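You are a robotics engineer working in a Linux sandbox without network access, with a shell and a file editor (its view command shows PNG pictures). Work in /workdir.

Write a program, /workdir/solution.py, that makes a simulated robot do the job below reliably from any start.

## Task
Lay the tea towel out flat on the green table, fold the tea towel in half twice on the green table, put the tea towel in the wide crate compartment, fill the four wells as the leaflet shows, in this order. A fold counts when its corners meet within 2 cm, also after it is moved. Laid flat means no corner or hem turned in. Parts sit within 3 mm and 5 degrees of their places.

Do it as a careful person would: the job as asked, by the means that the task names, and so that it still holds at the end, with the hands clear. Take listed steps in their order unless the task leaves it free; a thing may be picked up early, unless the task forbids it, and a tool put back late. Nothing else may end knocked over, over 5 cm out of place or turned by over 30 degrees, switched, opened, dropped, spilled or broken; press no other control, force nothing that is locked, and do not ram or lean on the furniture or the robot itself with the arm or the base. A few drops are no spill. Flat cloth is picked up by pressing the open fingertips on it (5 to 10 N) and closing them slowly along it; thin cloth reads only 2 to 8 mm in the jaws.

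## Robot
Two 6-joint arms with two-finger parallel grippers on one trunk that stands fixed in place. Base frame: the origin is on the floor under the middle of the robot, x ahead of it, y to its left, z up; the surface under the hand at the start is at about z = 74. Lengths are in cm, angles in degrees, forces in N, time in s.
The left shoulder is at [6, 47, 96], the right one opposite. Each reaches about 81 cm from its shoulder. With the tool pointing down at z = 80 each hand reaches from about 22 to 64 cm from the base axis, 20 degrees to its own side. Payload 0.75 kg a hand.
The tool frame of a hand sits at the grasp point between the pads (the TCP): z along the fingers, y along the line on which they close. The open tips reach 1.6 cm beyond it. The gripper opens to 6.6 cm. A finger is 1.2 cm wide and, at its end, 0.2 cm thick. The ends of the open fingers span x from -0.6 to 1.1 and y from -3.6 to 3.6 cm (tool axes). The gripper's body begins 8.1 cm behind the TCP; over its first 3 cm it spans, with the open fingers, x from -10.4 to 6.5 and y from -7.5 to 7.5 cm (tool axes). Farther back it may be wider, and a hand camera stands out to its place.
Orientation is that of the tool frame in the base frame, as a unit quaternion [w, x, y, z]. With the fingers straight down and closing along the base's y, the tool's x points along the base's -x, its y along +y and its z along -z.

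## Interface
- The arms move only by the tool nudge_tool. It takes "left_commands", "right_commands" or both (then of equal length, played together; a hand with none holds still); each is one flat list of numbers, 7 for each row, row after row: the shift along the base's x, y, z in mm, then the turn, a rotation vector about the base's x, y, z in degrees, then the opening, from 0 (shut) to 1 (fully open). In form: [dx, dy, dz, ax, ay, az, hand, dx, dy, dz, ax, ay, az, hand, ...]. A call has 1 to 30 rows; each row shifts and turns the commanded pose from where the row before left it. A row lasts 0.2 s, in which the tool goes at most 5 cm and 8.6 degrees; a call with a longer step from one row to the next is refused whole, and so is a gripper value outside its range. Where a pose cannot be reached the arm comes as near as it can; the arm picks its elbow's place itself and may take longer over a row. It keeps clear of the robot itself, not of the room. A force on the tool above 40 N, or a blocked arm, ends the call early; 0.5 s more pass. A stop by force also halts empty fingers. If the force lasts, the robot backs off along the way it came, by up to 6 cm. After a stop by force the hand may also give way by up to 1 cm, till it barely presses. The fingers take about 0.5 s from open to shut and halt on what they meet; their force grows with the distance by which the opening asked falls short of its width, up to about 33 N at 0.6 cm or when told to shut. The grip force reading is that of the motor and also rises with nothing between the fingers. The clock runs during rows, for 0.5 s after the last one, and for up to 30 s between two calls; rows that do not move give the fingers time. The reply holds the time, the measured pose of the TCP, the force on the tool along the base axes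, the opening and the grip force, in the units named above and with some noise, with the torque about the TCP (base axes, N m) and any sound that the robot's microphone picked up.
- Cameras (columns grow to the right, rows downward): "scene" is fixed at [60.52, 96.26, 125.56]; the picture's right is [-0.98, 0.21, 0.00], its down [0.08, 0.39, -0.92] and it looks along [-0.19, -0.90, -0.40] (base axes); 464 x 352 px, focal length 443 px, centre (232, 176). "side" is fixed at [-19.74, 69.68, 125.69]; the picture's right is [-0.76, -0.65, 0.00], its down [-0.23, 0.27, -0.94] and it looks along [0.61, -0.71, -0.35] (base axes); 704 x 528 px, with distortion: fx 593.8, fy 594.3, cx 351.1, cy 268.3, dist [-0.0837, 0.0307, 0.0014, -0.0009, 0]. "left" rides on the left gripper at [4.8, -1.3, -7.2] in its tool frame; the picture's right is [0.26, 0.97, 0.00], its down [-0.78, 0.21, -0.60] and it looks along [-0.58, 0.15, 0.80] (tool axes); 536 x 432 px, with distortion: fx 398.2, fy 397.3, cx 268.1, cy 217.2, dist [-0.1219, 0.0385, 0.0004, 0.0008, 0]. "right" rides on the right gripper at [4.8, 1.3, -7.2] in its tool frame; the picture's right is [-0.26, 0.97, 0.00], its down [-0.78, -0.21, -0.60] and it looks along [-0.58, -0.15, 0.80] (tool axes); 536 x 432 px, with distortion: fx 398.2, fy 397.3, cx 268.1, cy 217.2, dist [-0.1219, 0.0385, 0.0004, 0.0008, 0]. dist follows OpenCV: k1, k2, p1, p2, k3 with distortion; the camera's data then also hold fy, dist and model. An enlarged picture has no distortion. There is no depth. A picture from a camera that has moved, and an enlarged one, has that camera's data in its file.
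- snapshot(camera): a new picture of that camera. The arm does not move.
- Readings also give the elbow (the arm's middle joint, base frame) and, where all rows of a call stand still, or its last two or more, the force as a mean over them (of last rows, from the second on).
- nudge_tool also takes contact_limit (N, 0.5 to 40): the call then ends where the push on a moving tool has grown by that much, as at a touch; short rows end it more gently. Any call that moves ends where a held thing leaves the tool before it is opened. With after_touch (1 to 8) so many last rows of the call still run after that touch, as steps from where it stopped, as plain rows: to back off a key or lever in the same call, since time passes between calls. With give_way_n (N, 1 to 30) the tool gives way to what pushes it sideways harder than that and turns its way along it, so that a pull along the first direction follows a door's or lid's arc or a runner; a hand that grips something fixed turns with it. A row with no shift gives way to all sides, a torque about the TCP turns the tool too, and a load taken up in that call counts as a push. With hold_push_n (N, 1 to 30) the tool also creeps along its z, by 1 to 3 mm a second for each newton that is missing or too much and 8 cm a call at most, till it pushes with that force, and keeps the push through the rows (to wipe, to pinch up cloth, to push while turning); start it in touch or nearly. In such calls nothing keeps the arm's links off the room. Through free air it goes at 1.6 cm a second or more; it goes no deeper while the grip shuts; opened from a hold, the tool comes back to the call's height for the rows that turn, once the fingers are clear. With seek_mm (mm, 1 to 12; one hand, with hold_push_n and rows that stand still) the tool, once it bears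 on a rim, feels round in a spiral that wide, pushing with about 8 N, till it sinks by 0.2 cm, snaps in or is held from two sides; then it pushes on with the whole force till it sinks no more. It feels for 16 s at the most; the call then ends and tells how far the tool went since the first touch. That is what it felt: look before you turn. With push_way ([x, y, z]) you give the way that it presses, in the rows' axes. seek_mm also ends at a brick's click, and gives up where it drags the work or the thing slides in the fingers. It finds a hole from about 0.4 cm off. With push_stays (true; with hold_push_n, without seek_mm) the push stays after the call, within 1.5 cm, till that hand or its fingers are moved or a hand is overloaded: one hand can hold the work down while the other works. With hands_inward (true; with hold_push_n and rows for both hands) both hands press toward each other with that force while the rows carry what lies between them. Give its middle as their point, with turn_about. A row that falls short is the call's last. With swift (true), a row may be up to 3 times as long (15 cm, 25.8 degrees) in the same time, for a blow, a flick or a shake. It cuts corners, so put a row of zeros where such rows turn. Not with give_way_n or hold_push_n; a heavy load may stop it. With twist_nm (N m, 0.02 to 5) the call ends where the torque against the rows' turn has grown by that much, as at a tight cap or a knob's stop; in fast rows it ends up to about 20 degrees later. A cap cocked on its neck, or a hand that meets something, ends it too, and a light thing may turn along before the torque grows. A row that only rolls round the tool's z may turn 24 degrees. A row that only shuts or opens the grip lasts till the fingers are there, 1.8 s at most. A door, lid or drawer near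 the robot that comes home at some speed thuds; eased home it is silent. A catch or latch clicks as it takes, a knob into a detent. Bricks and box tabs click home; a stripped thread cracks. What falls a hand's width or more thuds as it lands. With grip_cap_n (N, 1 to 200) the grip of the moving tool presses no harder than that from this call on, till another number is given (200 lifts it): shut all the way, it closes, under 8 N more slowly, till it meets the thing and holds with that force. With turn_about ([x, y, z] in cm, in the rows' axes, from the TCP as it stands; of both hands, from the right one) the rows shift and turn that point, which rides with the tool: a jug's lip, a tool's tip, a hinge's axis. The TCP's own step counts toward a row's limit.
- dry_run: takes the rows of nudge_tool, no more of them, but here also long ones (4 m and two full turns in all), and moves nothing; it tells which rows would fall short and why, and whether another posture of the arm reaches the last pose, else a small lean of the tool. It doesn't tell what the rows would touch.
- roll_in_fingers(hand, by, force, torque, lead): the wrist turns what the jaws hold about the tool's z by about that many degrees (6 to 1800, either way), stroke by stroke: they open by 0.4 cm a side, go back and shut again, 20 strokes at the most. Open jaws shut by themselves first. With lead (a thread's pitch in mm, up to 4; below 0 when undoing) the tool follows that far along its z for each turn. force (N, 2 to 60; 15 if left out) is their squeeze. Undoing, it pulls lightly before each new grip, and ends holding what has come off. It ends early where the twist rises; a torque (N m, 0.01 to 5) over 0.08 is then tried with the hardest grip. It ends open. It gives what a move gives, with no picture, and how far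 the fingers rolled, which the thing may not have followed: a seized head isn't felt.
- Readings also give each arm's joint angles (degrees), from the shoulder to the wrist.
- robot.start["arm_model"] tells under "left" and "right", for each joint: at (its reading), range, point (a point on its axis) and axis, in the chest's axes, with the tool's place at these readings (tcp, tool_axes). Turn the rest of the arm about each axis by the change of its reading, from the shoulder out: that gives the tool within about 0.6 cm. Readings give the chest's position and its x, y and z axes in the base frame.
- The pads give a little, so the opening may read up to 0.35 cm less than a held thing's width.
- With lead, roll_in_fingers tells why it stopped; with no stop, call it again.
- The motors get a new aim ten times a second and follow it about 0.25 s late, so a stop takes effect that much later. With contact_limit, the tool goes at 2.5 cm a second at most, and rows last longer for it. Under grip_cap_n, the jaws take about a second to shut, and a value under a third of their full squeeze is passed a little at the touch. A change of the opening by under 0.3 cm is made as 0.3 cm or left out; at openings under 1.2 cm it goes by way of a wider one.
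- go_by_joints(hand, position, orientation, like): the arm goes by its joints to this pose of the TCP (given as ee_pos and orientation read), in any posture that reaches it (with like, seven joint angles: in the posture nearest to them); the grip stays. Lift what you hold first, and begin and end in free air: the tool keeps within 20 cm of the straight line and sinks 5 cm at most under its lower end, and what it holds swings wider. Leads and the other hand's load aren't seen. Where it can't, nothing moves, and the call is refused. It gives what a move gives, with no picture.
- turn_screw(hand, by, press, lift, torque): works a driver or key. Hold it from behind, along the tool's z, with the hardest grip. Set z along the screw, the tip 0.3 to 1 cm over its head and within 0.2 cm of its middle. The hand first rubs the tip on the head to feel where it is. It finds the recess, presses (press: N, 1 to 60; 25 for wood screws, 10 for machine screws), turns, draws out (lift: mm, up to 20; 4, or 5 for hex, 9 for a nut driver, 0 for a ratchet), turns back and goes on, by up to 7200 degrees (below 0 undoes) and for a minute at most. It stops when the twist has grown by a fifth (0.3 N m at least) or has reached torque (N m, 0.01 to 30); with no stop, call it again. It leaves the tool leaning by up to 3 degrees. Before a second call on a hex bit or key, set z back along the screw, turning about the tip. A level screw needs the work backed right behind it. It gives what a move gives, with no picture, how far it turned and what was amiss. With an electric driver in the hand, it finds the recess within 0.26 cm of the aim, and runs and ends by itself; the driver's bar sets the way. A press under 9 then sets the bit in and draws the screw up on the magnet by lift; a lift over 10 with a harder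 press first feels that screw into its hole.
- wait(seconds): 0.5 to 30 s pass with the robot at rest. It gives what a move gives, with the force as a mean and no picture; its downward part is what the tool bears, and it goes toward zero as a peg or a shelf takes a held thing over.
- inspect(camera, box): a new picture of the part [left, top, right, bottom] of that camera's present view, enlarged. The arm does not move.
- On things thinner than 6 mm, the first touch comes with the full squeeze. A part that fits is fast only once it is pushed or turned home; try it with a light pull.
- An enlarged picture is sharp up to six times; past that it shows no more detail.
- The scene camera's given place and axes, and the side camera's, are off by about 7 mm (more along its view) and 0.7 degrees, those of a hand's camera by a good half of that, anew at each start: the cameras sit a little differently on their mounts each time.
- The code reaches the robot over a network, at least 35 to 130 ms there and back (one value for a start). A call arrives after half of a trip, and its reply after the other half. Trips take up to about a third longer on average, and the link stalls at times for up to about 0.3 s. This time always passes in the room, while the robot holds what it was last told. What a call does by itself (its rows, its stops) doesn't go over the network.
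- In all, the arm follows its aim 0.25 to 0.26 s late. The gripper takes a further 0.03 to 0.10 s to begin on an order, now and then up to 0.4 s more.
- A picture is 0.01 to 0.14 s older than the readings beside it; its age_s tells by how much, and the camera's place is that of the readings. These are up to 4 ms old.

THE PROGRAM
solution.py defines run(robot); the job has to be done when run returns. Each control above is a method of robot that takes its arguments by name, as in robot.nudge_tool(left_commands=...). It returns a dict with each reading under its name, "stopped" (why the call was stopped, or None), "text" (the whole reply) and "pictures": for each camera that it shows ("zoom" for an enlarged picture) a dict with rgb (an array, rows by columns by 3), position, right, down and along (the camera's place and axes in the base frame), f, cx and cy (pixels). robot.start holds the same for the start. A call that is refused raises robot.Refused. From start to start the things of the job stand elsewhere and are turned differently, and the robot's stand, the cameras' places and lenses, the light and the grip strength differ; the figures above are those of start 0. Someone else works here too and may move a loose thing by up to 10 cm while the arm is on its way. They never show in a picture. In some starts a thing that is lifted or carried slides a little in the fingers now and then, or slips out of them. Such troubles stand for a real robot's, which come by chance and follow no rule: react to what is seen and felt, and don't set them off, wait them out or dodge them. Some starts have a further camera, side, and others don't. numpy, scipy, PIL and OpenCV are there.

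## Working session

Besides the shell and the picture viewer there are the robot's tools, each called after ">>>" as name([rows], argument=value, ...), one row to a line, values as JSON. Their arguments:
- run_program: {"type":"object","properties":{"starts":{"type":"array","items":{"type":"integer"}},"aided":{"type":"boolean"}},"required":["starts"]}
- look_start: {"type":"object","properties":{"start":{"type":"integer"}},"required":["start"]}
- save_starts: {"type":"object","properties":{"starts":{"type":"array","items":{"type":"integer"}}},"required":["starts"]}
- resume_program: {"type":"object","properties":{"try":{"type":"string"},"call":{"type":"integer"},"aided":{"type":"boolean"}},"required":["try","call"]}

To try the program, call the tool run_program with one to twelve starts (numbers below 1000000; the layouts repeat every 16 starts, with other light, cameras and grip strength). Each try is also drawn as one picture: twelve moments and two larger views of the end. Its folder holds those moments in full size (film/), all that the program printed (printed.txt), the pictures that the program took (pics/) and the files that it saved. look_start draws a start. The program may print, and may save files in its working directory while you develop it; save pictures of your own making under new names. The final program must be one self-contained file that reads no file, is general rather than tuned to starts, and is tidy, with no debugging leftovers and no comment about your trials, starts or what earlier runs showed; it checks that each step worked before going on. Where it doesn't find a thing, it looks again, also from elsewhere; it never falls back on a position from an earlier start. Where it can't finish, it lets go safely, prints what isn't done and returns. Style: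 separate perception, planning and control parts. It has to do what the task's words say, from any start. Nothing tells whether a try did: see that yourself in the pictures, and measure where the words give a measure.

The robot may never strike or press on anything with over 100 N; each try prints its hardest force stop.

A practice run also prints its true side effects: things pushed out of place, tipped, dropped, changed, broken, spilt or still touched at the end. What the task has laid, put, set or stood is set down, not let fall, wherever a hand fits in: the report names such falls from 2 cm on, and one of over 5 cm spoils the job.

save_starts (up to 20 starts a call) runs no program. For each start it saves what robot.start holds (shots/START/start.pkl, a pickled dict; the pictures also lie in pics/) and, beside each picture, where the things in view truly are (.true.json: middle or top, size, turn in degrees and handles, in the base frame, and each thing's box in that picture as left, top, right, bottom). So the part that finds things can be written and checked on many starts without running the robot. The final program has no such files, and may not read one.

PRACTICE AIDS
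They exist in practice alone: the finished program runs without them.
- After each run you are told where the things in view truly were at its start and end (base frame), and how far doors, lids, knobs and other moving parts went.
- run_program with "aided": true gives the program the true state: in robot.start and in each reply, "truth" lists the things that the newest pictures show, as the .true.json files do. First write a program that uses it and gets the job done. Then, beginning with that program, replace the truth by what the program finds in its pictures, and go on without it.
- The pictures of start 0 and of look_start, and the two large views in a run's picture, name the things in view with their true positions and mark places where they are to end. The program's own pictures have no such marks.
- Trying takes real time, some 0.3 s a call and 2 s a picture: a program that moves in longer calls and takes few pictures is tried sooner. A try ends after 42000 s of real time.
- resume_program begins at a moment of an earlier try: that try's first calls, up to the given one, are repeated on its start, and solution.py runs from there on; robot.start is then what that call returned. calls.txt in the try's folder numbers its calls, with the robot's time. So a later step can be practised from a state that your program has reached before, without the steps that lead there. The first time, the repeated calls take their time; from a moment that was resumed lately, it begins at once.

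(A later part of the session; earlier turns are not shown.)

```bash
        """Slide the strip till its left end overhangs the table; returns its corners and the edge's y."""
        x, edge = self.layout.lane_x, self.layout.left_edge
        for _ in range(4):
            start = strip.ends["right"] + strip.leftward * (length - 6)
            goal = np.array([x, edge + self.OVERHANG - 6])
            self.rig.skid("left", plan_skid(self.arms["left"], start, goal, (heading(strip.leftward) - 180, -90),
                                            TABLE_Z + 0.4), 5, 6)
            views = self.scene.look({"left": (x, edge - 3), "right": (x, edge - 37)}, 32)
            edge = find_left_edge(TopView(views[:1], (x - 16, edge - 6), (x + 16, edge + 6), 0.1))
            strip = self.scene.see_towel(views).quad
            if abs((strip.ends["right"] + strip.leftward * length)[1] - edge - self.OVERHANG) < 1.0:
                return strip, edge
        raise Failure("the towel cannot be slid over the table's edge")

    def take_overhang(self, strip, length, edge):
        """Take both layers of the overhanging end by their faces; returns how deep they are in the jaws."""
        rig = self.rig
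        reach = (edge + 0.5 - strip.ends["right"][1]) / strip.leftward[1]
        hand = EndFold(strip.ends["right"], strip.leftward, reach)
        rig.travel({"left": hand.at(7, 13, -78)}, {"left": 6.2}, ease=False)
        rig.move({"left": [hand.at(7, -0.3, -78), hand.at(1, -0.3, -78)]}, 12)
        rig.settle(["left"], 0.2, 2)
        rig.move({"left": hand.at(0, -0.3, -78)}, 6)
        rig.jaws({"left": 0.0}, 6, {"left": hand.at(0, 0.3, -78)}, grip_cap_n=200)
        rig.play({"left": [rig.goal["left"]] * 2})
        if not rig.holds(["left"]):
            raise Failure("the jaws missed the towel's end")
        draw = np.clip(6 - strip.ends["right"][1], 0, 11)
        rig.move({"left": [hand.at(draw * 0.3, 4, -70), hand.at(draw, 12, -55)]}, 10, by_joints=True)
        return length - reach

    def fold_across(self, strip):
        """Lay the strip's left end onto its right end."""
        rig, length = self.rig, float(np.clip(strip.lengths.mean(), 44.8, 46.0))
        strip, edge = self.slide_over_edge(strip, length)
        depth = self.take_overhang(strip, length, edge)
        lying = self.scene.outline(self.scene.look({"right": (self.layout.lane_x, max(10, edge - 37))}, 32))
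        end = (lying.outermost(-135).p + lying.outermost(-45).p) / 2
        rig.travel({"right": HOME["right"]}, ease=False)
        hand = EndFold(end, unit(rig.tips()["left"][:2] - end), depth + self.LANDING)
        rig.move({"left": [hand.at(*step) for step in ((28, 13.5, -25), (20, 16, -5), (11, 12.8, 15), (4, 7.5, 27))]},
                 11, by_joints=True)
        rig.move({"left": [hand.at(0.3, 3.5, 35), hand.at(-0.2, 1.0, 35)]}, 7, by_joints=True)
        rig.jaws({"left": 1.6}, 3, {"left": hand.at(0.2, 1.4, 35)})
        rig.move({"left": [hand.at(-depth - 1, 1.6, 25), hand.at(-depth - 3, 6, 10)]}, 7, ease=False)
        return self.see_packet("left", end + hand.way * TOWEL_LENGTH / 4)

    def see_packet(self, hand, spot):
        packet = self.scene.see_towel(self.scene.look({hand: spot}, 36))
        if not packet.measures(TOWEL_LENGTH / 2, TOWEL_WIDTH / 2, 3.0):
            raise Failure("the second fold is not even")
        return packet.quad

    # ---- into the crate

    def take_packet(self, packet):
        """Slide the folded towel to the right hand, which pinches all four layers of its open end."""
        rig, goal = self.rig, self.layout.packet
        yaws = heading(packet.leftward) - 145, -55
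        rig.skid("left", plan_skid(self.arms["left"], packet.centre, goal, yaws, TABLE_Z + 0.6), 6, 5)
        rig.travel({"left": HOME["left"]}, ease=False)
        for attempt in range(3):
            packet = self.see_packet("right", goal - [0, 3])
            turn = wrap(heading(self.scene.crate.R[:, 0]) + 180 - heading(packet.leftward))
            pinch = plan_packet_pinch(self.arms["right"], packet, 4.0 + 0.4 * attempt, turn, rig.blocks)
            rig.pinch({"right": pinch})
            if rig.holds(["right"], 0.55) or attempt == 2:
                return {"right": pinch}
            rig.let_go({"right": pinch})

    def pack(self, packet):
        """Hang the folded towel from its open end and trail it into the crate's wide compartment."""
        rig, crate = self.rig, self.scene.crate
        pinches = self.take_packet(packet)
        pinch, start = pinches["right"], rig.tips()["right"][:2]
        hang, end = TOWEL_LENGTH / 2 - pinch.inset[1], 11.6 - pinch.inset[1]

        def over(x):
            return (crate.p + crate.R @ at_height(COMPARTMENT + [x, 0], 0.0))[:2]

        def at(xy, height, share=1.0):
            return {"right": (at_height(xy, CRATE_FLOOR_Z + height), pinch.goal * share)}

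        rig.carry(pinches, [at(start + [0, 2], 8, 0), at(start + [0, 8], hang + 2, 0), at(start + [0, 6], hang + 6, 0.1),
                            at((start + over(-15)) / 2, hang + 6, 0.5), at(over(-10), hang + 6), at(over(-11), hang + 2)],
                  12, calm=True)
        rig.carry(pinches, [at(over(-7), hang - 1.5), at(over(end - 4.6), 8), at(over(end), 3.5), at(over(end), 1.2)], 8)
        rig.let_go(pinches, 3, 10)
        views = self.scene.look({"right": over(-4)}, 36) + self.scene.look({"right": over(6)}, 36)
        self.scene.crate = refit_crate(views, crate, 1.0)
        inside, on_walls = towel_in_crate(views, self.scene.crate)
        if not 250 < inside < 430 or on_walls > 3:
            raise Failure("the towel does not lie folded inside the compartment")


class ItemWork:
    """Moves the four items: out of the towel's way, and later into their wells."""

    def __init__(self, rig, scene):
        self.rig, self.scene, self.layout = rig, scene, scene.layout

    def place_of(self, item):
        if self.scene.places[item] is None:
            self.scene.find_item(item)
        return self.scene.places[item]

    def plan(self, hand, item, goals, for_well=False):
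        return plan_move(self.rig.arms[hand], item, self.place_of(item), goals, self.scene.blocks(item), for_well)

    def pick(self, hand, item, grip):
        """Take an item after a last look at it; returns its pose, or None if it was not there or not held."""
        rig, pose = self.rig, self.place_of(item)
        tool = moved_by(pose, grip.tool)
        hover = 2.5 + ((tip_of(tool) - pose.p - item.points @ pose.R.T) @ tool.R[:, 2]).max()
        rig.travel({hand: Pose(tool.p - tool.R[:, 2] * min(hover, 7.0), tool.R)}, {hand: jaw_width(grip)})
        views = [rig.look(hand)]
        seen = item.fit(views, pose, 1.0)
        if item.agreement(views, seen) > 0.55 and item.coloured(views, seen)[0] > 100:
            pose = Pose(seen.p, pose.R if item.round and standing(pose) else seen.R)
            tool = moved_by(pose, grip.tool)
            rig.move({hand: Pose(tool.p - tool.R[:, 2] * (hover - 1.8), tool.R)}, 8)
            rig.settle([hand], 0.12, 2)
            if rig.move({hand: tool}, 8) and rig.grip(hand, grip.width):
                return pose
            rig.jaws({hand: jaw_width(grip)})
            rig.back_off(hand, hover)
        self.scene.find_item(item, pose.p)
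        return None

    def carry(self, hand, item, grip, start, goal):
        """Bring a held item over its goal; False if it had to be put back or was lost on the way."""
        rig = self.rig
        path = plan_carry(rig.arms[hand], item, grip, start, goal, self.scene.blocks(item))
        if path and rig.move({hand: path[0]}, 8, ease=False) and rig.move({hand: path[1:]}, 16, by_joints=True):
            if rig.holds([hand], grip.width - 0.7):
                return True
        if rig.holds([hand], grip.width - 0.7):
            tool = moved_by(start, grip.tool)
            rig.move({hand: [at_level for at_level in (Pose(at_height(tool.p, rig.target(hand).p[2]), tool.R), tool)]}, 8)
        self.release(hand, item, grip)
        self.scene.find_item(item, rig.target(hand).p)
        return False

    def release(self, hand, item, grip, play=2.0):
        self.rig.jaws({hand: min(JAW_SPAN, grip.width + play)}, 3)
        self.rig.back_off(hand, item.hold + 3.0)

    def shift(self, item, spots):
        """Stand an item on the first of these spots that a hand can take it to."""
        for spot, hand in itertools.product(spots, HANDS):
            plan = self.plan(hand, item, standing_at(item, spot))
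            if plan:
                break
        else:
            raise Failure(f"there is no way to move the {item.name}")
        grip, goal = plan
        start = self.pick(hand, item, grip)
        if start and self.carry(hand, item, grip, start, goal):
            self.rig.move({hand: raised(moved_by(goal, grip.tool), 0.05)}, 7)
            self.release(hand, item, grip)
            self.scene.note(item, goal)

    def clear_table(self):
        """Stand the items where the towel will not touch them."""
        shoulder = self.rig.arms["left"].shoulder
        for _ in range(12):
            places = {item: self.place_of(item) for item in ITEMS}
            in_way = [item for item, pose in places.items() if self.layout.room_from_towel(pose.p) < 2.8]
            if not in_way:
                return
            item = min(in_way, key=lambda item: norm(places[item].p - shoulder - [50, 0, 0]))
            others = [pose.p for other, pose in places.items() if other is not item]
            self.shift(item, self.layout.parking_places(shoulder, others)[:200:20])
        raise Failure("the items cannot be put out of the towel's way")

    def see_well(self, item):
        """Find the empty wells exactly, from just above this item's."""
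        rig, scene = self.rig, self.scene
        for distance in (20, 26, 32):
            well = at_height(seated_in(item, scene.crate)[0].p, TABLE_Z + CRATE_SIZE[2])
            rig.travel({"right": viewing_pose("right", well, distance, tool_axes(90))}, {"right": JAW_SPAN})
            view = rig.look("right")
            crate, share = align_wells(view, scene.crate, ITEMS[ITEMS.index(item):])
            if share > 0.4:
                scene.crate = crate
                return
            scene.crate = refit_crate([view], CRATE.resting(scene.crate.p, heading(scene.crate.R[:, 0])), 2.0)
        raise Failure(f"the well for the {item.name} is not in sight")

    def insert(self, item, grip, goal):
        """Lower the held item into its well, feeling for it if it lands on the rim; True once it is down."""
        rig, tool = self.rig, moved_by(goal, grip.tool)
        depth = TABLE_Z + CRATE_SIZE[2] - CRATE_FLOOR_Z

        def height():
            return rig.pose("right").p[2] - tool.p[2]

        rig.move({"right": raised(tool, depth + 0.5)}, 8)
        rig.settle(["right"], 0.07, 3)
        rig.move({"right": raised(tool, depth - 1.0)}, 4)
        if height() > depth - 0.65:
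            rig.move({"right": raised(tool, depth)}, 4)
            rig.feel_for_hole("right")
            tool = Pose(at_height(rig.pose("right").p, tool.p[2]), tool.R)
        if height() < depth - 0.65:
            rig.move({"right": tool}, 5)
        return height() < 0.6 and rig.holds(["right"], grip.width - 0.7)

    def fill_well(self, item):
        """Bring an item within the right hand's reach and seat it in its well."""
        rig, scene = self.rig, self.scene
        for _ in range(9):
            if not (standing(self.place_of(item)) and self.plan("right", item, seated_in(item, scene.crate), True)):
                self.shift(item, [self.layout.handover])
                continue
            self.see_well(item)
            grip, goal = self.plan("right", item, seated_in(item, scene.crate), True)
            start = self.pick("right", item, grip)
            if not (start and self.carry("right", item, grip, start, goal)):
                continue
            if self.insert(item, grip, goal):
                self.release("right", item, grip, 1.0)
                scene.note(item, goal)
                return
            rig.move({"right": raised(moved_by(goal, grip.tool), 5.5)}, 8)
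            if self.carry("right", item, grip, goal, start):
                rig.move({"right": moved_by(start, grip.tool)}, 7)
                self.release("right", item, grip)
        raise Failure(f"the {item.name} does not go into its well")


def run(robot):
    rig = Rig(robot)
    scene = Scene(rig)
    steps = ["look over the table", "lay the towel flat", "fold it", "fold it again", "put it in the crate"]
    steps += [f"put the {item.name} in its well" for item in ITEMS]
    try:
        scene.survey()
        towel, items = TowelWork(rig, scene), ItemWork(rig, scene)
        items.clear_table()
        steps.pop(0)
        flat = towel.flatten()
        steps.pop(0)
        strip = towel.fold_lengthwise(flat)
        steps.pop(0)
        packet = towel.fold_across(strip)
        steps.pop(0)
        towel.pack(packet)
        steps.pop(0)
        for item in ITEMS:
            items.fill_well(item)
            steps.pop(0)
    except (Failure, robot.Refused) as trouble:
        print(f"Stopped: {trouble}. Not done: {', '.join(steps)}.")
        rig.set_down_cloth()
    rig.travel(HOME, ease=False)
EOF
bash build.sh; wc -l ../solution.py
```

```text
1894 ../solution.py
```

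```bash
cd /workdir; wc -l src/*.py; cat dev/build.sh; ls dev | head -100
```

```text
  179 src/a_base.py
  179 src/b_view.py
  272 src/c_things.py
  137 src/d_towel.py
  417 src/f_plan.py
  242 src/g_rig.py
  468 src/h_job.py
 1894 total
#!/bin/bash
# usage: build.sh [extra files]; concatenates the parts into solution.py
cd /workdir; cat src/[a-y]_*.py > dev/core.py; cat dev/core.py "$@" > solution.py; python3 -m py_compile solution.py
a1.py
a2.py
a3.py
a4.py
a5.py
an1.py
an2.py
build.sh
c0.py
c1.py
c2.py
c3.py
c4.py
c5.py
c6.py
c7.py
c8.py
cals.py
cals2.py
cc.py
chain.py
cl.py
cl2.py
cl3.py
cl4.py
cl5.py
cl6.py
cl7.py
cl8.py
core.py
crop.py
d2.pkl
devkit.py
e1.py
e10.py
e11.py
e12.py
e13.py
e14.py
e15.py
e16.py
e17.py
e2.py
e3.py
e4.py
e5.py
e6.py
e7.py
e8.py
e9.py
f_plan_old.py
fake.py
g_rig_old.py
h1.py
k1.py
lib0.py
mkcal.py
model.py
ov.py
p1.py
p2.py
p3.py
p4.py
p5.py
p6.py
p7.py
sh.py
show.py
t0.py
t1.py
t10.py
t2.py
t3.py
t4.py
t5.py
t6.py
t7.py
t8.py
t9.py
tags.py
tools.py
```

```bash
cd /workdir; cat src/a_base.py src/b_view.py
```

```text
"""Flatten and fold a tea towel, lay it in the gift crate and fill the crate's four wells.

Lengths are in cm and angles in degrees, in the robot's base frame.  The file has five
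parts: geometry, perception, planning, control, and the steps of the job.
"""
import itertools
import math
from collections import namedtuple
from functools import cached_property

import cv2
import numpy as np
from scipy import ndimage
from scipy.optimize import least_squares
from scipy.spatial.transform import Rotation

HANDS = ("left", "right")
SIDE = {"left": 1, "right": -1}
TABLE_Z = 74.0
JAW_SPAN = 6.6
TIP_REACH = 1.6


class Failure(Exception):
    """A step cannot be done."""


# ======================================================================================
# Geometry
# ======================================================================================

Pose = namedtuple("Pose", "p R")
UP = np.array([0.0, 0.0, 1.0])
TOOL_DOWN = np.diag([-1.0, 1.0, -1.0])


def unit(v):
    v = np.asarray(v, float)
    return v / (np.linalg.norm(v, axis=-1, keepdims=True) + 1e-12)


def norm(v):
    return np.linalg.norm(v, axis=-1)


def rot(axis, angle):
    """The turn about axis 0, 1 or 2."""
    c, s = math.cos(math.radians(angle)), math.sin(math.radians(angle))
    i, j = (axis + 1) % 3, (axis + 2) % 3
    R = np.eye(3)
    R[i, i], R[i, j], R[j, i], R[j, j] = c, -s, s, c
    return R


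def turn_matrix(vector):
    return cv2.Rodrigues(np.radians(np.asarray(vector, float)))[0]


def turn_vector(R):
    return np.degrees(Rotation.from_matrix(R).as_rotvec())


def tool_axes(yaw=0.0, pitch=0.0, roll=0.0):
    """Fingers down and the camera facing along yaw; pitch leans the fingers that way."""
    return rot(2, yaw) @ rot(1, -pitch) @ rot(0, roll) @ TOOL_DOWN


def heading(v):
    return math.degrees(math.atan2(v[1], v[0]))


def along(angle):
    return np.array([math.cos(math.radians(angle)), math.sin(math.radians(angle))])


def across(v):
    return np.stack([-v[..., 1], v[..., 0]], -1)


def wrap(angle, period=360.0):
    return (angle + period / 2) % period - period / 2


def at_height(xy, z):
    xy = np.asarray(xy, float)[..., :2]
    return np.concatenate([xy, np.broadcast_to(z, xy.shape[:-1])[..., None]], -1)


def blend(a, b, share):
    return Pose(a.p + (b.p - a.p) * share, turn_matrix(turn_vector(b.R @ a.R.T) * share) @ a.R)


def pose_gap(a, b, length, angle):
    """How many steps of that length and angle lie between two poses."""
    return max(norm(b.p - a.p) / length, norm(turn_vector(b.R @ a.R.T)) / angle)


def raised(pose, height):
    return Pose(pose.p + UP * height, pose.R)


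class Arm:
    """One arm's kinematics, and how its true posture differs from the motors' readings."""

    JOINTS = [0, 1, 3, 4, 5, 6]
    FLANGE_TO_TOOL = np.array([[0.0, 0.0, 1.0], [0.0, 1.0, 0.0], [-1.0, 0.0, 0.0]])
    UPPER, ELBOW_CRANK, FOREARM, HAND = 30.594, 11.31, 30.0, 19.97
    FRICTION = np.array([0.30, 0.25, 0.28, 0.14, 0.08, 0.30])
    SOFTNESS = np.array([0.0, 0.18, 0.17, 1.1, 0.9, 0.0])
    # Joint offsets, the camera's turn and shift on its mount, and three joints' scale errors.
    ERROR_SPREAD = np.array([1.0, 1.0, 1.0, 2.5, 2.5, 2.5] + [0.35] * 3 + [0.3] * 3 + [0.25] * 3)

    def __init__(self, hand, start):
        model = start["arm_model"][hand]
        self.hand = hand
        self.shoulder = np.add(model["point"][1], np.round(start["chest position"], 1))
        self.sign = np.array([-1.0, 1, 1, -1, 1, -1]) if hand == "left" else np.ones(6)
        self.low, self.high = np.array(model["range"], float)[self.JOINTS].T
        self.errors = np.zeros(len(self.ERROR_SPREAD))

    def links(self, q):
        """The axes of waist, forearm, wrist and flange, and the places of elbow and wrist."""
        q = q * self.sign
        waist = rot(2, q[0])
        elbow = self.shoulder + waist @ rot(1, q[1] + self.ELBOW_CRANK)[:, 2] * self.UPPER
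        forearm = waist @ rot(1, q[1] + q[2] - 90)
        wrist = forearm @ rot(0, q[3])
        flange = wrist @ rot(1, q[4]) @ rot(0, q[5])
        return waist, forearm, wrist, flange, elbow, elbow + forearm[:, 0] * self.FOREARM

    def forward(self, q):
        flange, _, wrist = self.links(q)[3:]
        return Pose(wrist + flange[:, 0] * self.HAND, flange @ self.FLANGE_TO_TOOL)

    def inverse(self, pose, margin=0.0):
        """The elbow-up joint angles for a pose, or None if they lack this much room."""
        w = pose.p - pose.R[:, 2] * self.HAND - self.shoulder
        d = norm(w)
        if not 12.0 < d < self.UPPER + self.FOREARM - 0.02:
            return None
        lift = math.acos((self.UPPER ** 2 + d * d - self.FOREARM ** 2) / (2 * self.UPPER * d))
        bend = math.acos((self.UPPER ** 2 + self.FOREARM ** 2 - d * d) / (2 * self.UPPER * self.FOREARM))
        q1 = heading(w)
        q2 = math.degrees(math.atan2(math.hypot(w[0], w[1]), w[2]) - lift) - self.ELBOW_CRANK
        q3 = 180 - math.degrees(bend) + self.ELBOW_CRANK
        N = (rot(2, q1) @ rot(1, q2 + q3 - 90)).T @ pose.R @ self.FLANGE_TO_TOOL.T
        wrist = np.degrees([math.atan2(N[1, 0], -N[2, 0]), math.acos(np.clip(N[0, 0], -1, 1)),
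                            math.atan2(N[0, 1], N[0, 2])])
        q = np.r_[q1, q2, q3, wrist] * self.sign
        return q if self.room(q) >= margin else None

    def room(self, q):
        """How far the joints are from their ends, a straight elbow and a straight wrist."""
        return min((q - self.low).min(), (self.high - q).min(),
                   (q[2] - self.ELBOW_CRANK - 18) / 2, q[4] - 8)

    def offset(self, q, errors=None):
        """True joint angles less their readings."""
        errors = self.errors if errors is None else errors
        scale = np.zeros(6)
        scale[[1, 2, 4]] = errors[12:15] * np.radians(q[[1, 2, 4]] - [20, 80, 80])
        return errors[:6] + scale

    def rest_error(self, q, direction, push=0.0):
        """How far each joint stops from its aim after moving in the given direction."""
        sag = self.sag(q, push)
        return sag - direction * (self.FRICTION + 0.35 * abs(sag))

    def sag(self, q, push=0.0):
        """How far each joint bends from its aim, with the fingertips pushing down by so many N."""
        waist, forearm, wrist, flange, elbow, centre = self.links(q)
        masses = [((self.shoulder + elbow) / 2, 0.8), ((elbow + centre) / 2, 0.75),
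                  (centre + flange[:, 0] * 8 + flange[:, 2] * 1.5, 0.7),
                  (centre + flange[:, 0] * (self.HAND + TIP_REACH), -push / 9.81)]
        axes = [(self.shoulder, waist[:, 1], 0), (elbow, waist[:, 1], 1),
                (centre, forearm[:, 0], 2), (centre, wrist[:, 1], 2)]
        moments = [sum(kg * 0.0981 * ((c[0] - o[0]) * a[1] - (c[1] - o[1]) * a[0]) for c, kg in masses[i:])
                   for o, a, i in axes]
        return np.r_[0.0, moments, 0.0] * self.sign * self.SOFTNESS


# ======================================================================================
# Perception: pictures and self-calibration
# ======================================================================================

# Ranges of log(red / green) and log(blue / green), both taken against the table's own.
COLOURS = {
    "table": (-0.15, 0.085, -0.11, 0.11), "cloth": (0.085, 2.0, -0.03, 0.6), "red": (0.48, 2.0, 0.08, 0.6),
    "wood": (0.2, 0.7, -0.5, -0.03), "gold": (0.15, 0.62, -2.0, -0.5), "lilac": (0.17, 0.42, 0.31, 0.7),
    "blue": (-0.8, 0.0, 0.3, 1.2), "amber": (0.56, 1.5, -1.0, -0.15),
}


def disc(radius):
    return cv2.getStructuringElement(cv2.MORPH_ELLIPSE, (2 * radius + 1, 2 * radius + 1))


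def grown(mask, radius):
    return cv2.dilate(mask.astype(np.uint8), disc(radius)) > 0


def shrunk(mask, radius):
    return cv2.erode(mask.astype(np.uint8), disc(radius)) > 0


class View:
    """A hand camera's picture; its place follows the arm's latest calibration."""

    def __init__(self, picture, arm, q, opening):
        self.arm, self.q, self.opening = arm, q, opening
        self.rgb = np.ascontiguousarray(picture["rgb"], np.uint8)
        self.size = np.array(self.rgb.shape[1::-1])
        self.focal = np.array([picture["f"], picture.get("fy", picture["f"])])
        self.centre = np.array([picture["cx"], picture["cy"]])
        self.dist = np.array(picture.get("dist", np.zeros(5)), float)
        tool = arm.forward(q)
        axes = Rotation.from_matrix(np.array([picture[k] for k in ("right", "down", "along")]).T).as_matrix()
        self.mount = Pose(tool.R.T @ (picture["position"] - tool.p), tool.R.T @ axes)
        self.cached = (None, None)
        self.masks = {}

    def camera_with(self, errors):
        tool = self.arm.forward(self.q + self.arm.offset(self.q, errors))
        return Pose(tool.p + tool.R @ (self.mount.p + errors[9:12]), tool.R @ turn_matrix(errors[6:9]) @ self.mount.R)

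    @property
    def camera(self):
        if self.cached[0] is not self.arm.errors:
            self.cached = (self.arm.errors, self.camera_with(self.arm.errors))
        return self.cached[1]

    def project(self, points, camera=None):
        """Pixels of points; those far outside the view land far outside the picture."""
        camera = camera or self.camera
        local = (points - camera.p) @ camera.R
        xy = np.clip(local[..., :2] / np.maximum(local[..., 2:], 1e-3), -3, 3)
        x, y = xy[..., 0], xy[..., 1]
        k1, k2, p1, p2, _ = self.dist
        r2 = x * x + y * y
        radial = 1 + k1 * r2 + k2 * r2 * r2
        bent = np.stack([x * radial + 2 * p1 * x * y + p2 * (r2 + 2 * x * x),
                         y * radial + 2 * p2 * x * y + p1 * (r2 + 2 * y * y)], -1)
        return bent * self.focal + self.centre

    def local_rays(self, uv):
        K = np.array([[self.focal[0], 0, self.centre[0]], [0, self.focal[1], self.centre[1]], [0, 0, 1]])
        xy = cv2.undistortPoints(np.asarray(uv, float).reshape(-1, 1, 2), K, self.dist).reshape(-1, 2)
        return unit(at_height(xy, 1.0))

    def inside(self, uv, border=2):
        return ((uv >= border) & (uv <= self.size - 1 - border)).all(-1)

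    @cached_property
    def smooth(self):
        return cv2.GaussianBlur(self.rgb.astype(np.float32), (0, 0), 0.8)

    @cached_property
    def fingers(self):
        """The pixels that the hand's own fingers hide."""
        dark = shrunk(self.smooth.max(2) < 70, 2)
        labels = cv2.connectedComponents(dark.astype(np.uint8))[1]
        keep = [k for k in np.unique(np.r_[labels[-1], labels[150:, 0], labels[150:, -1]]) if k]
        return grown(np.isin(labels, keep), 7)

    @cached_property
    def tint(self):
        """Each pixel's hue and brightness against the table's."""
        rgb = self.smooth + 4
        hue = np.log(rgb[..., [0, 2]] / rgb[..., 1:2])
        green = (hue[..., 0] < -0.11) & (hue[..., 1] < -0.08) & (rgb[..., 1] > 70) & (rgb[..., 1] < 250)
        if green.mean() < 0.02:
            return hue + [0.19, 0.23], rgb.max(2) / 170
        return hue - np.median(hue[green], axis=0), rgb.max(2) / np.median(rgb[green, 1])

    def mask(self, colour):
        """The pixels of that colour."""
        if colour not in self.masks:
            (hue, light), (a0, a1, b0, b1) = self.tint, COLOURS[colour]
            found = (hue[..., 0] > a0) & (hue[..., 0] < a1) & (hue[..., 1] > b0) & (hue[..., 1] < b1)
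            found &= light > {"table": 0.45, "cloth": 0.55, "lilac": 0.5}.get(colour, 0.2)
            if colour == "lilac":
                found &= self.smooth[..., 2] > self.smooth[..., 1] + 12
            self.masks[colour] = cv2.medianBlur(found.astype(np.uint8), 3) > 0
        return self.masks[colour]

    def share(self, colour, uv):
        """How much of that colour there is at a grid of pixels."""
        return cv2.remap(self.mask(colour).astype(np.float32), uv.astype(np.float32), None, cv2.INTER_LINEAR)

    @cached_property
    def rim(self):
        """Where the bare table ends in the picture, as points on the plane at distance 1."""
        table = self.mask("table")
        uv = np.argwhere(table & ~shrunk(table, 1) & ~self.fingers)[:, ::-1]
        rays = self.local_rays(uv) if len(uv) else np.zeros((0, 3))
        return rays[:, :2] / rays[:, 2:]

    @cached_property
    def features(self):
        """Lines of sight, descriptors and weights of the picture's keypoints."""
        sift = cv2.SIFT_create(900, contrastThreshold=0.012, enable_precise_upscale=True)
        points, descriptors = sift.detectAndCompute(cv2.cvtColor(self.rgb, cv2.COLOR_RGB2GRAY),
                                                    (~self.fingers).astype(np.uint8))
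        if len(points) < 2:
            return None
        return (self.local_rays([k.pt for k in points]), np.sqrt(descriptors / descriptors.sum(1, keepdims=True)),
                1 / np.hypot(1, np.array([k.size for k in points]) / 6))


class Matches:
    """Keypoints seen in two pictures each: their lines of sight have to meet."""

    def __init__(self, views):
        self.views = [v for v in views if v.features]
        rows = []
        for (a, first), (b, second) in itertools.combinations(enumerate(self.views), 2):
            likeness = first.features[1] @ second.features[1].T
            best = likeness.argmax(1)
            gaps = np.sqrt(np.maximum(2 - 2 * np.partition(likeness, -2, axis=1)[:, -2:], 1e-9))
            i = np.flatnonzero((likeness.argmax(0)[best] == np.arange(len(best))) & (gaps[:, 1] < 0.75 * gaps[:, 0]))
            if len(i) >= 8:
                weight = np.minimum(first.features[2][i], second.features[2][best[i]]) * min(1.0, (60 / len(i)) ** 0.5)
                rows.append(np.c_[np.tile([a, b], (len(i), 1)), first.features[0][i], second.features[0][best[i]], weight])
        table = np.vstack(rows) if rows else np.zeros((0, 9))
        self.first, self.second = table[:, :2].T.astype(int)
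        self.rays, self.weight = (table[:, 2:5], table[:, 5:8]), table[:, 8]

    def misses(self, cameras):
        """By how many pixels each pair of lines of sight misses."""
        p, R = (np.array(part) for part in zip(*(cameras[v] for v in self.views)))
        a = np.einsum("nij,nj->ni", R[self.first], self.rays[0])
        b = np.einsum("nij,nj->ni", R[self.second], self.rays[1])
        base = p[self.second] - p[self.first]
        spread = np.sqrt((np.cross(a, base) ** 2).sum(1) + (np.cross(b, base) ** 2).sum(1) + 1e-9)
        return (np.cross(a, b) * base).sum(1) / spread * 400


def robust_step(residuals, x, scale, spread, mean=0.0):
    """One Gauss-Newton step on residuals(x) -> (misses, weights), with a prior on x."""
    r, weight = residuals(x)
    J = np.array([(residuals(x + 1e-3 * e)[0] - r) / 1e-3 for e in np.eye(len(x))]).T
    W = (weight / scale / (1 + (r / scale) ** 2)) ** 2
    information = J.T @ (J * W[:, None]) + np.diag(1 / spread ** 2)
    return x - np.linalg.solve(information, J.T @ (W * r) + (x - mean) / spread ** 2), information


def calibrate_by_features(arms, matches):
    """Set the arms' errors so that the matches fit; returns the share that does."""
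    def residuals(x):
        errors = dict(zip(HANDS, np.split(x, 2)))
        return matches.misses({v: v.camera_with(errors[v.arm.hand]) for v in matches.views}), matches.weight / 2

    x = np.concatenate([arms[h].errors for h in HANDS])
    for scale in np.repeat([20, 8, 3, 1.2, 0.6], 3):
        x = robust_step(residuals, x, scale, np.tile(Arm.ERROR_SPREAD, 2))[0]
    for hand, errors in zip(HANDS, np.split(x, 2)):
        arms[hand].errors = errors
    return np.mean(abs(residuals(x)[0]) < 1.2)
```

```bash
cd /workdir; cat src/c_things.py
```

```text
# ======================================================================================
# Perception: table, crate, leaflet and items
# ======================================================================================

class TopView:
    """A grid on a level plane, and what the views show at each of its cells."""

    def __init__(self, views, low, high, cell, z=TABLE_Z + 0.1):
        self.low, self.cell = np.asarray(low, float), cell
        self.xy = np.dstack(np.meshgrid(*(np.arange(a, b, cell) for a, b in zip(low, high)), indexing="ij"))
        self.points = at_height(self.xy, z)
        self.pixels = {view: view.project(self.points) for view in views}

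    def count(self, colour):
        """In how many of the views each cell has that colour."""
        return sum(np.round(view.share(colour, uv)) for view, uv in self.pixels.items())

    @cached_property
    def bare(self):
        return self.count("table") > 0

    def at(self, mask, xy):
        return ndimage.map_coordinates(mask.astype(np.uint8), ((xy - self.low) / self.cell).T, order=0, mode="nearest") > 0

    def best(self, scores):
        return self.xy[np.unravel_index(scores.argmax(), scores.shape)]

    def outside(self, blocks, margin):
        return np.all([block.distance(self.points) > margin for block in blocks], axis=0)

    def patch(self, mask, weight=1.0):
        """The connected part of a mask that weighs most, without its whiskers."""
        radius = max(1, round(0.3 / self.cell))
        labels, count = ndimage.label(grown(shrunk(mask, radius), radius + 1) & mask)
        if count == 0:
            raise Failure("a thing is not in sight")
        return labels == 1 + np.argmax(ndimage.sum(mask * weight, labels, range(1, count + 1)))


def box_points(x, y, z):
    return np.array(list(itertools.product((-x / 2, x / 2), (-y / 2, y / 2), (-z / 2, z / 2))))


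def ring_points(*rings):
    return np.array([[*along(angle) * radius, z] for radius, z in rings for angle in range(0, 360, 15)])


class Solid:
    """A thing of known shape, made of convex parts, that is placed by its outline against the table."""

    def __init__(self, *parts):
        self.parts, self.points = parts, np.vstack(parts)

    def resting(self, xy, yaw, tilt=np.eye(3)):
        return Pose(at_height(xy, TABLE_Z - (self.points @ tilt[2]).min()), rot(2, yaw) @ tilt)

    def misses(self, pose, view, rim):
        """How many pixels the rim points lie outside the outline."""
        gaps = []
        for part in self.parts:
            local = (pose.p + part @ pose.R.T - view.camera.p) @ view.camera.R
            hull = cv2.convexHull((local[:, :2] / np.maximum(local[:, 2:], 1.0)).astype(np.float32))[:, 0].astype(float)
            normals = -across(unit(np.roll(hull, -1, 0) - hull))
            gaps.append((rim @ normals.T - (hull * normals).sum(1)).max(1))
        return np.min(gaps, axis=0) * view.focal[0] - 0.8

    def fit(self, views, pose, play=2.0):
        """Shift a pose by up to about play, and turn it about the vertical, to fit the views."""
        def moved(x):
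            return Pose(pose.p + [x[0], x[1], 0], rot(2, x[2] * 10) @ pose.R)

        def residuals(x):
            return np.concatenate([self.misses(moved(x), view, rim) for view, rim in rims.items()]), 0.3

        x = np.zeros(3)
        for reach in (play, play / 2, play / 4, 0.25, 0.15):
            bands = {view: max(3.0, reach * view.focal[0] / norm(pose.p - view.camera.p)) for view in views}
            rims = {view: view.rim[abs(self.misses(moved(x), view, view.rim)) < band][::2] for view, band in bands.items()}
            for _ in range(2):
                x = robust_step(residuals, x, np.mean(list(bands.values())) / 3, np.array([play, play, 4.0]))[0]
        return moved(x)

    def silhouette(self, pose, view):
        mask = np.zeros(view.rgb.shape[:2], np.uint8)
        for part in self.parts:
            uv = view.project(pose.p + part @ pose.R.T)
            cv2.fillConvexPoly(mask, cv2.convexHull(np.round(uv).astype(np.int32)), 1)
        return mask > 0

    def agreement(self, views, pose):
        """The share of the visible outline that has table outside it, less that with table inside."""
        outer, inner = [], []
        for view in views:
            mask, table = self.silhouette(pose, view), view.mask("table")
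            outer.append(table[grown(mask, 4) & ~grown(mask, 2) & ~view.fingers])
            inner.append(table[shrunk(mask, 2) & ~shrunk(mask, 4) & ~view.fingers])
        outer, inner = np.concatenate(outer), np.concatenate(inner)
        return outer.sum() / (len(outer) + 20) - 2 * inner.sum() / (len(inner) + 1)


class Item(Solid):
    """A thing for a well: its colour, its well in the crate's axes, and where below its top it is held."""

    def __init__(self, name, colour, well, hold, *parts):
        super().__init__(*parts)
        self.name, self.colour, self.well, self.hold = name, colour, np.array(well), hold
        self.size = np.ptp(self.points, axis=0)
        self.round = len(self.points) > 8

    def coloured(self, views, pose):
        """How many pixels within the outline have the item's colour, per view."""
        return np.array([view.mask(self.colour)[self.silhouette(pose, view)].sum() for view in views])

    def top_first(self, views, pose):
        """The pose, turned end for end if the gold lid is seen at its foot."""
        if self.colour != "gold":
            return pose
        lid = Solid(self.points[self.points[:, 2] > 0], self.points[self.points[:, 2] > 0] * [1, 1, 0.5])
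        poses = pose, Pose(pose.p, pose.R @ rot(0, 180))
        return max(poses, key=lambda p: sum(view.mask("gold")[lid.silhouette(p, view)].sum() for view in views))

    def guess(self, views, xy, tilt, yaws):
        """The resting pose near a place that covers most of the item's colour and least of the table."""
        shifts = at_height(list(itertools.product(np.arange(-4, 4.1, 0.4), repeat=2)), 0.0)
        points = np.vstack([self.points[::1 + 2 * self.round] * share for share in (0.85, 0.6, 0.3)])
        options = []
        for pose in (self.resting(xy, yaw, tilt) for yaw in yaws):
            placed = pose.p + points @ pose.R.T + shifts[:, None]
            scores = sum(view.share(self.colour, uv) - 3 * view.share("table", uv)
                         for view in views for uv in [view.project(placed)]).sum(1)
            scores = ndimage.uniform_filter(scores.reshape(21, 21), 2).ravel()
            options.append((scores.max(), Pose(pose.p + shifts[scores.argmax()], pose.R)))
        return [pose for _, pose in sorted(options, key=lambda option: -option[0])[:3]]

    def identify(self, views, xy):
        """The best pose near a place, standing or else lying, and its agreement with the views."""
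        half_turn = range(0, 180, 20)
        postures = [(np.eye(3), [0] if self.round else half_turn),
                    (rot(0, 90), range(0, 360, 20) if len(self.parts) > 1 else half_turn)]
        postures += [] if self.round else [(rot(1, 90), half_turn)]
        best = (-math.inf, None)
        for tilt, yaws in postures:
            for pose in self.guess(views, xy, tilt, yaws) if best[0] < 0.85 else []:
                pose = self.fit(views, pose, 1.0)
                best = max(best, (self.agreement(views, pose) - 0.05 * (tilt[2, 2] < 1), pose), key=lambda b: b[0])
        return best

    def find(self, views, blocks, near, radius, enough):
        """The item's pose within a radius of a place, or None if no pose agrees enough with the views."""
        tops = [TopView(views, np.subtract(near[:2], radius), np.add(near[:2], radius), 0.5, TABLE_Z + z)
                for z in (0.8, 3.0, 5.2)]
        votes = sum(top.count(self.colour) * ~top.bare * top.outside(blocks, 0.5) for top in tops)
        votes = ndimage.gaussian_filter(votes, 2) * (ndimage.uniform_filter(tops[0].bare.astype(float), 25) > 0.2)
        for _ in range(3):
            xy = tops[0].best(votes)
            counts = self.coloured(views, self.resting(xy, 0))
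            best = [views[i] for i in np.argsort(-counts)[:4] if counts[i] > 20]
            score, pose = self.identify(best, xy) if best and votes.max() > 0.1 else (0, None)
            if score > enough:
                return self.top_first(best, pose)
            votes[norm(tops[0].xy - xy) < 5] = 0
        return None


# In the order of the leaflet's steps.
ITEMS = [
    Item("candle tin", "gold", (9.52, -10.6), 1.9, ring_points((2.72, -2.8), (2.75, 2.8))),
    Item("wax melt bar", "lilac", (2.54, -10.6), 2.6, box_points(5.0, 1.8, 7.5)),
    Item("matchbox", "blue", (-3.56, -10.6), 1.8, box_points(3.6, 1.5, 5.6)),
    Item("oil bottle", "amber", (-9.82, -10.6), 3.9, ring_points((1.6, -3.8), (1.6, 1.0), (0.9, 1.9)),
         ring_points((1.0, 1.8), (1.0, 3.8))),
]
CRATE_SIZE = np.array([28.0, 28.8, 3.6])
CRATE_FLOOR_Z = TABLE_Z + 0.5
COMPARTMENT, COMPARTMENT_SIZE = np.array([0.0, 3.5]), np.array([26.6, 20.4])
CRATE = Solid(box_points(*CRATE_SIZE))
LEAFLET_SIZE = np.array([19.3, 42.0, 27.6])
LEAFLET = Solid(np.array([(x, y, z) for x, z in ((-9.65, -13.8), (9.65, -13.8), (0.0, 13.8)) for y in (-21, 21)]))


def find_left_edge(top):
    """The y at which the table ends on the left."""
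    table = grown(shrunk(top.bare, 2), 2)
    rows = table[(top.xy[:, 0, 0] > 22) & (top.xy[:, 0, 0] < 60) & table.any(1)]
    if len(rows) == 0:
        raise Failure("the table's edge is not in sight")
    return float(np.percentile(top.xy[0, -1, 1] - rows[:, ::-1].argmax(1) * top.cell, 65))


def find_near_edge(top):
    """The x at which the table begins."""
    table = top.patch(top.bare)
    return float(np.percentile(top.xy[0, 0, 0] + table[:, table.any(0)].argmax(0) * top.cell, 30))


def find_crate(views, top):
    """The crate's pose; its wells lie along the side to the right."""
    wood = ndimage.uniform_filter(((top.count("wood") > 1) & ~top.bare).astype(float), CRATE_SIZE[:2] // top.cell)
    return refit_crate(views, CRATE.resting(top.best(wood), 0), 3.0)


def refit_crate(views, pose, play):
    views = [view for view in views if view.mask("wood").mean() > 0.08]
    if views:
        pose = CRATE.fit(views, pose, play)
        if CRATE.agreement(views, pose) > 0.3:
            return pose
    raise Failure("the crate is not in sight")


def well_rim(item):
    """Points on the rim of an item's well in the crate's axes, and their outward directions."""
    half = item.size[1::-1] / 2 + 0.1
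    if item.round:
        outward = np.array([along(angle) for angle in range(0, 360, 12)])
        points = outward * half
    else:
        outward = np.repeat([along(angle) for angle in range(0, 360, 90)], 8, axis=0)
        points = (outward + across(outward) * np.tile(np.linspace(-0.75, 0.75, 8), 4)[:, None]) * half
    return np.c_[at_height(points + item.well, CRATE_SIZE[2] / 2), at_height(outward, 0.0)]


def align_wells(view, crate, items):
    """Fit the crate to the rims of these items' empty wells; also gives the share of the rims that fits."""
    points, outward = np.hsplit(np.vstack([well_rim(item) for item in items]), 2)
    shade, pivot = np.log(view.smooth.sum(2) + 20), points.mean(0)

    def moved(x):
        R = rot(2, x[3]) @ crate.R
        return Pose(crate.p + x[:3] + (crate.R - R) @ pivot, R)

    def pixels(x, local):
        pose = moved(x)
        return view.project(pose.p + local @ pose.R.T).astype(np.float32)

    def residuals(x):
        return ((pixels(x, points) - found) * normals).sum(1), clear / 3

    x = np.zeros(4)
    for reach in (0.6, 0.3, 0.15):
        uv = pixels(x, points[:, None] + outward[:, None] * np.linspace(-reach, reach, 31)[:, None])
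        profile = cv2.remap(shade, uv, None, cv2.INTER_LINEAR)
        rise = profile[:, 4:] - profile[:, :-4]
        hidden = cv2.remap(view.fingers.astype(np.uint8), uv, None, cv2.INTER_NEAREST).any(1)
        clear = view.inside(uv).all(1) & ~hidden & (rise.max(1) > 0.1 * reach)
        found, normals = uv[np.arange(len(uv)), rise.argmax(1) + 2], unit(uv[:, -1] - uv[:, 0])
        for _ in range(3):
            x = robust_step(residuals, x, 6 * reach, np.array([0.6, 0.6, 0.3, 1.0]))[0]
    return moved(x), np.mean(clear & (abs(residuals(x)[0]) < 1.5))


def towel_in_crate(views, crate):
    """The area of cloth within the crate's wide compartment, and that on its walls."""
    centre = (crate.p + crate.R @ at_height(COMPARTMENT, 0.0))[:2]
    areas = []
    for z, inner, outer in ((CRATE_FLOOR_Z + 1.0, -99, 0.0), (TABLE_Z + CRATE_SIZE[2], 0.1, 0.7)):
        top = TopView(views, centre - 17, centre + 17, 0.2, z)
        beyond = (abs((top.xy - centre) @ crate.R[:2, :2]) - COMPARTMENT_SIZE / 2).max(-1)
        cloth = (top.count("cloth") > 0) & (top.count("wood") == 0) & ~top.bare
        areas.append((cloth & (beyond > inner) & (beyond < outer)).sum() * top.cell ** 2)
    return areas


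def find_leaflet(views, top, crate):
    """The pose of the leaflet's stand, which is behind the crate."""
    x, y = top.xy[..., 0], top.xy[..., 1]
    paper = ~top.bare & (top.count("cloth") > 0) & (x > crate.p[0] + 14.5) & (x < crate.p[0] + 36) & (y < crate.p[1] + 40)
    cells = top.xy[top.patch(paper & (y > crate.p[1] - 27))]
    guess = np.percentile(cells[:, 0], 5) + LEAFLET_SIZE[0] / 2, np.percentile(cells[:, 1], 98) - LEAFLET_SIZE[1] / 2
    return LEAFLET.fit(views, LEAFLET.resting(guess, 0), 5.0)
```

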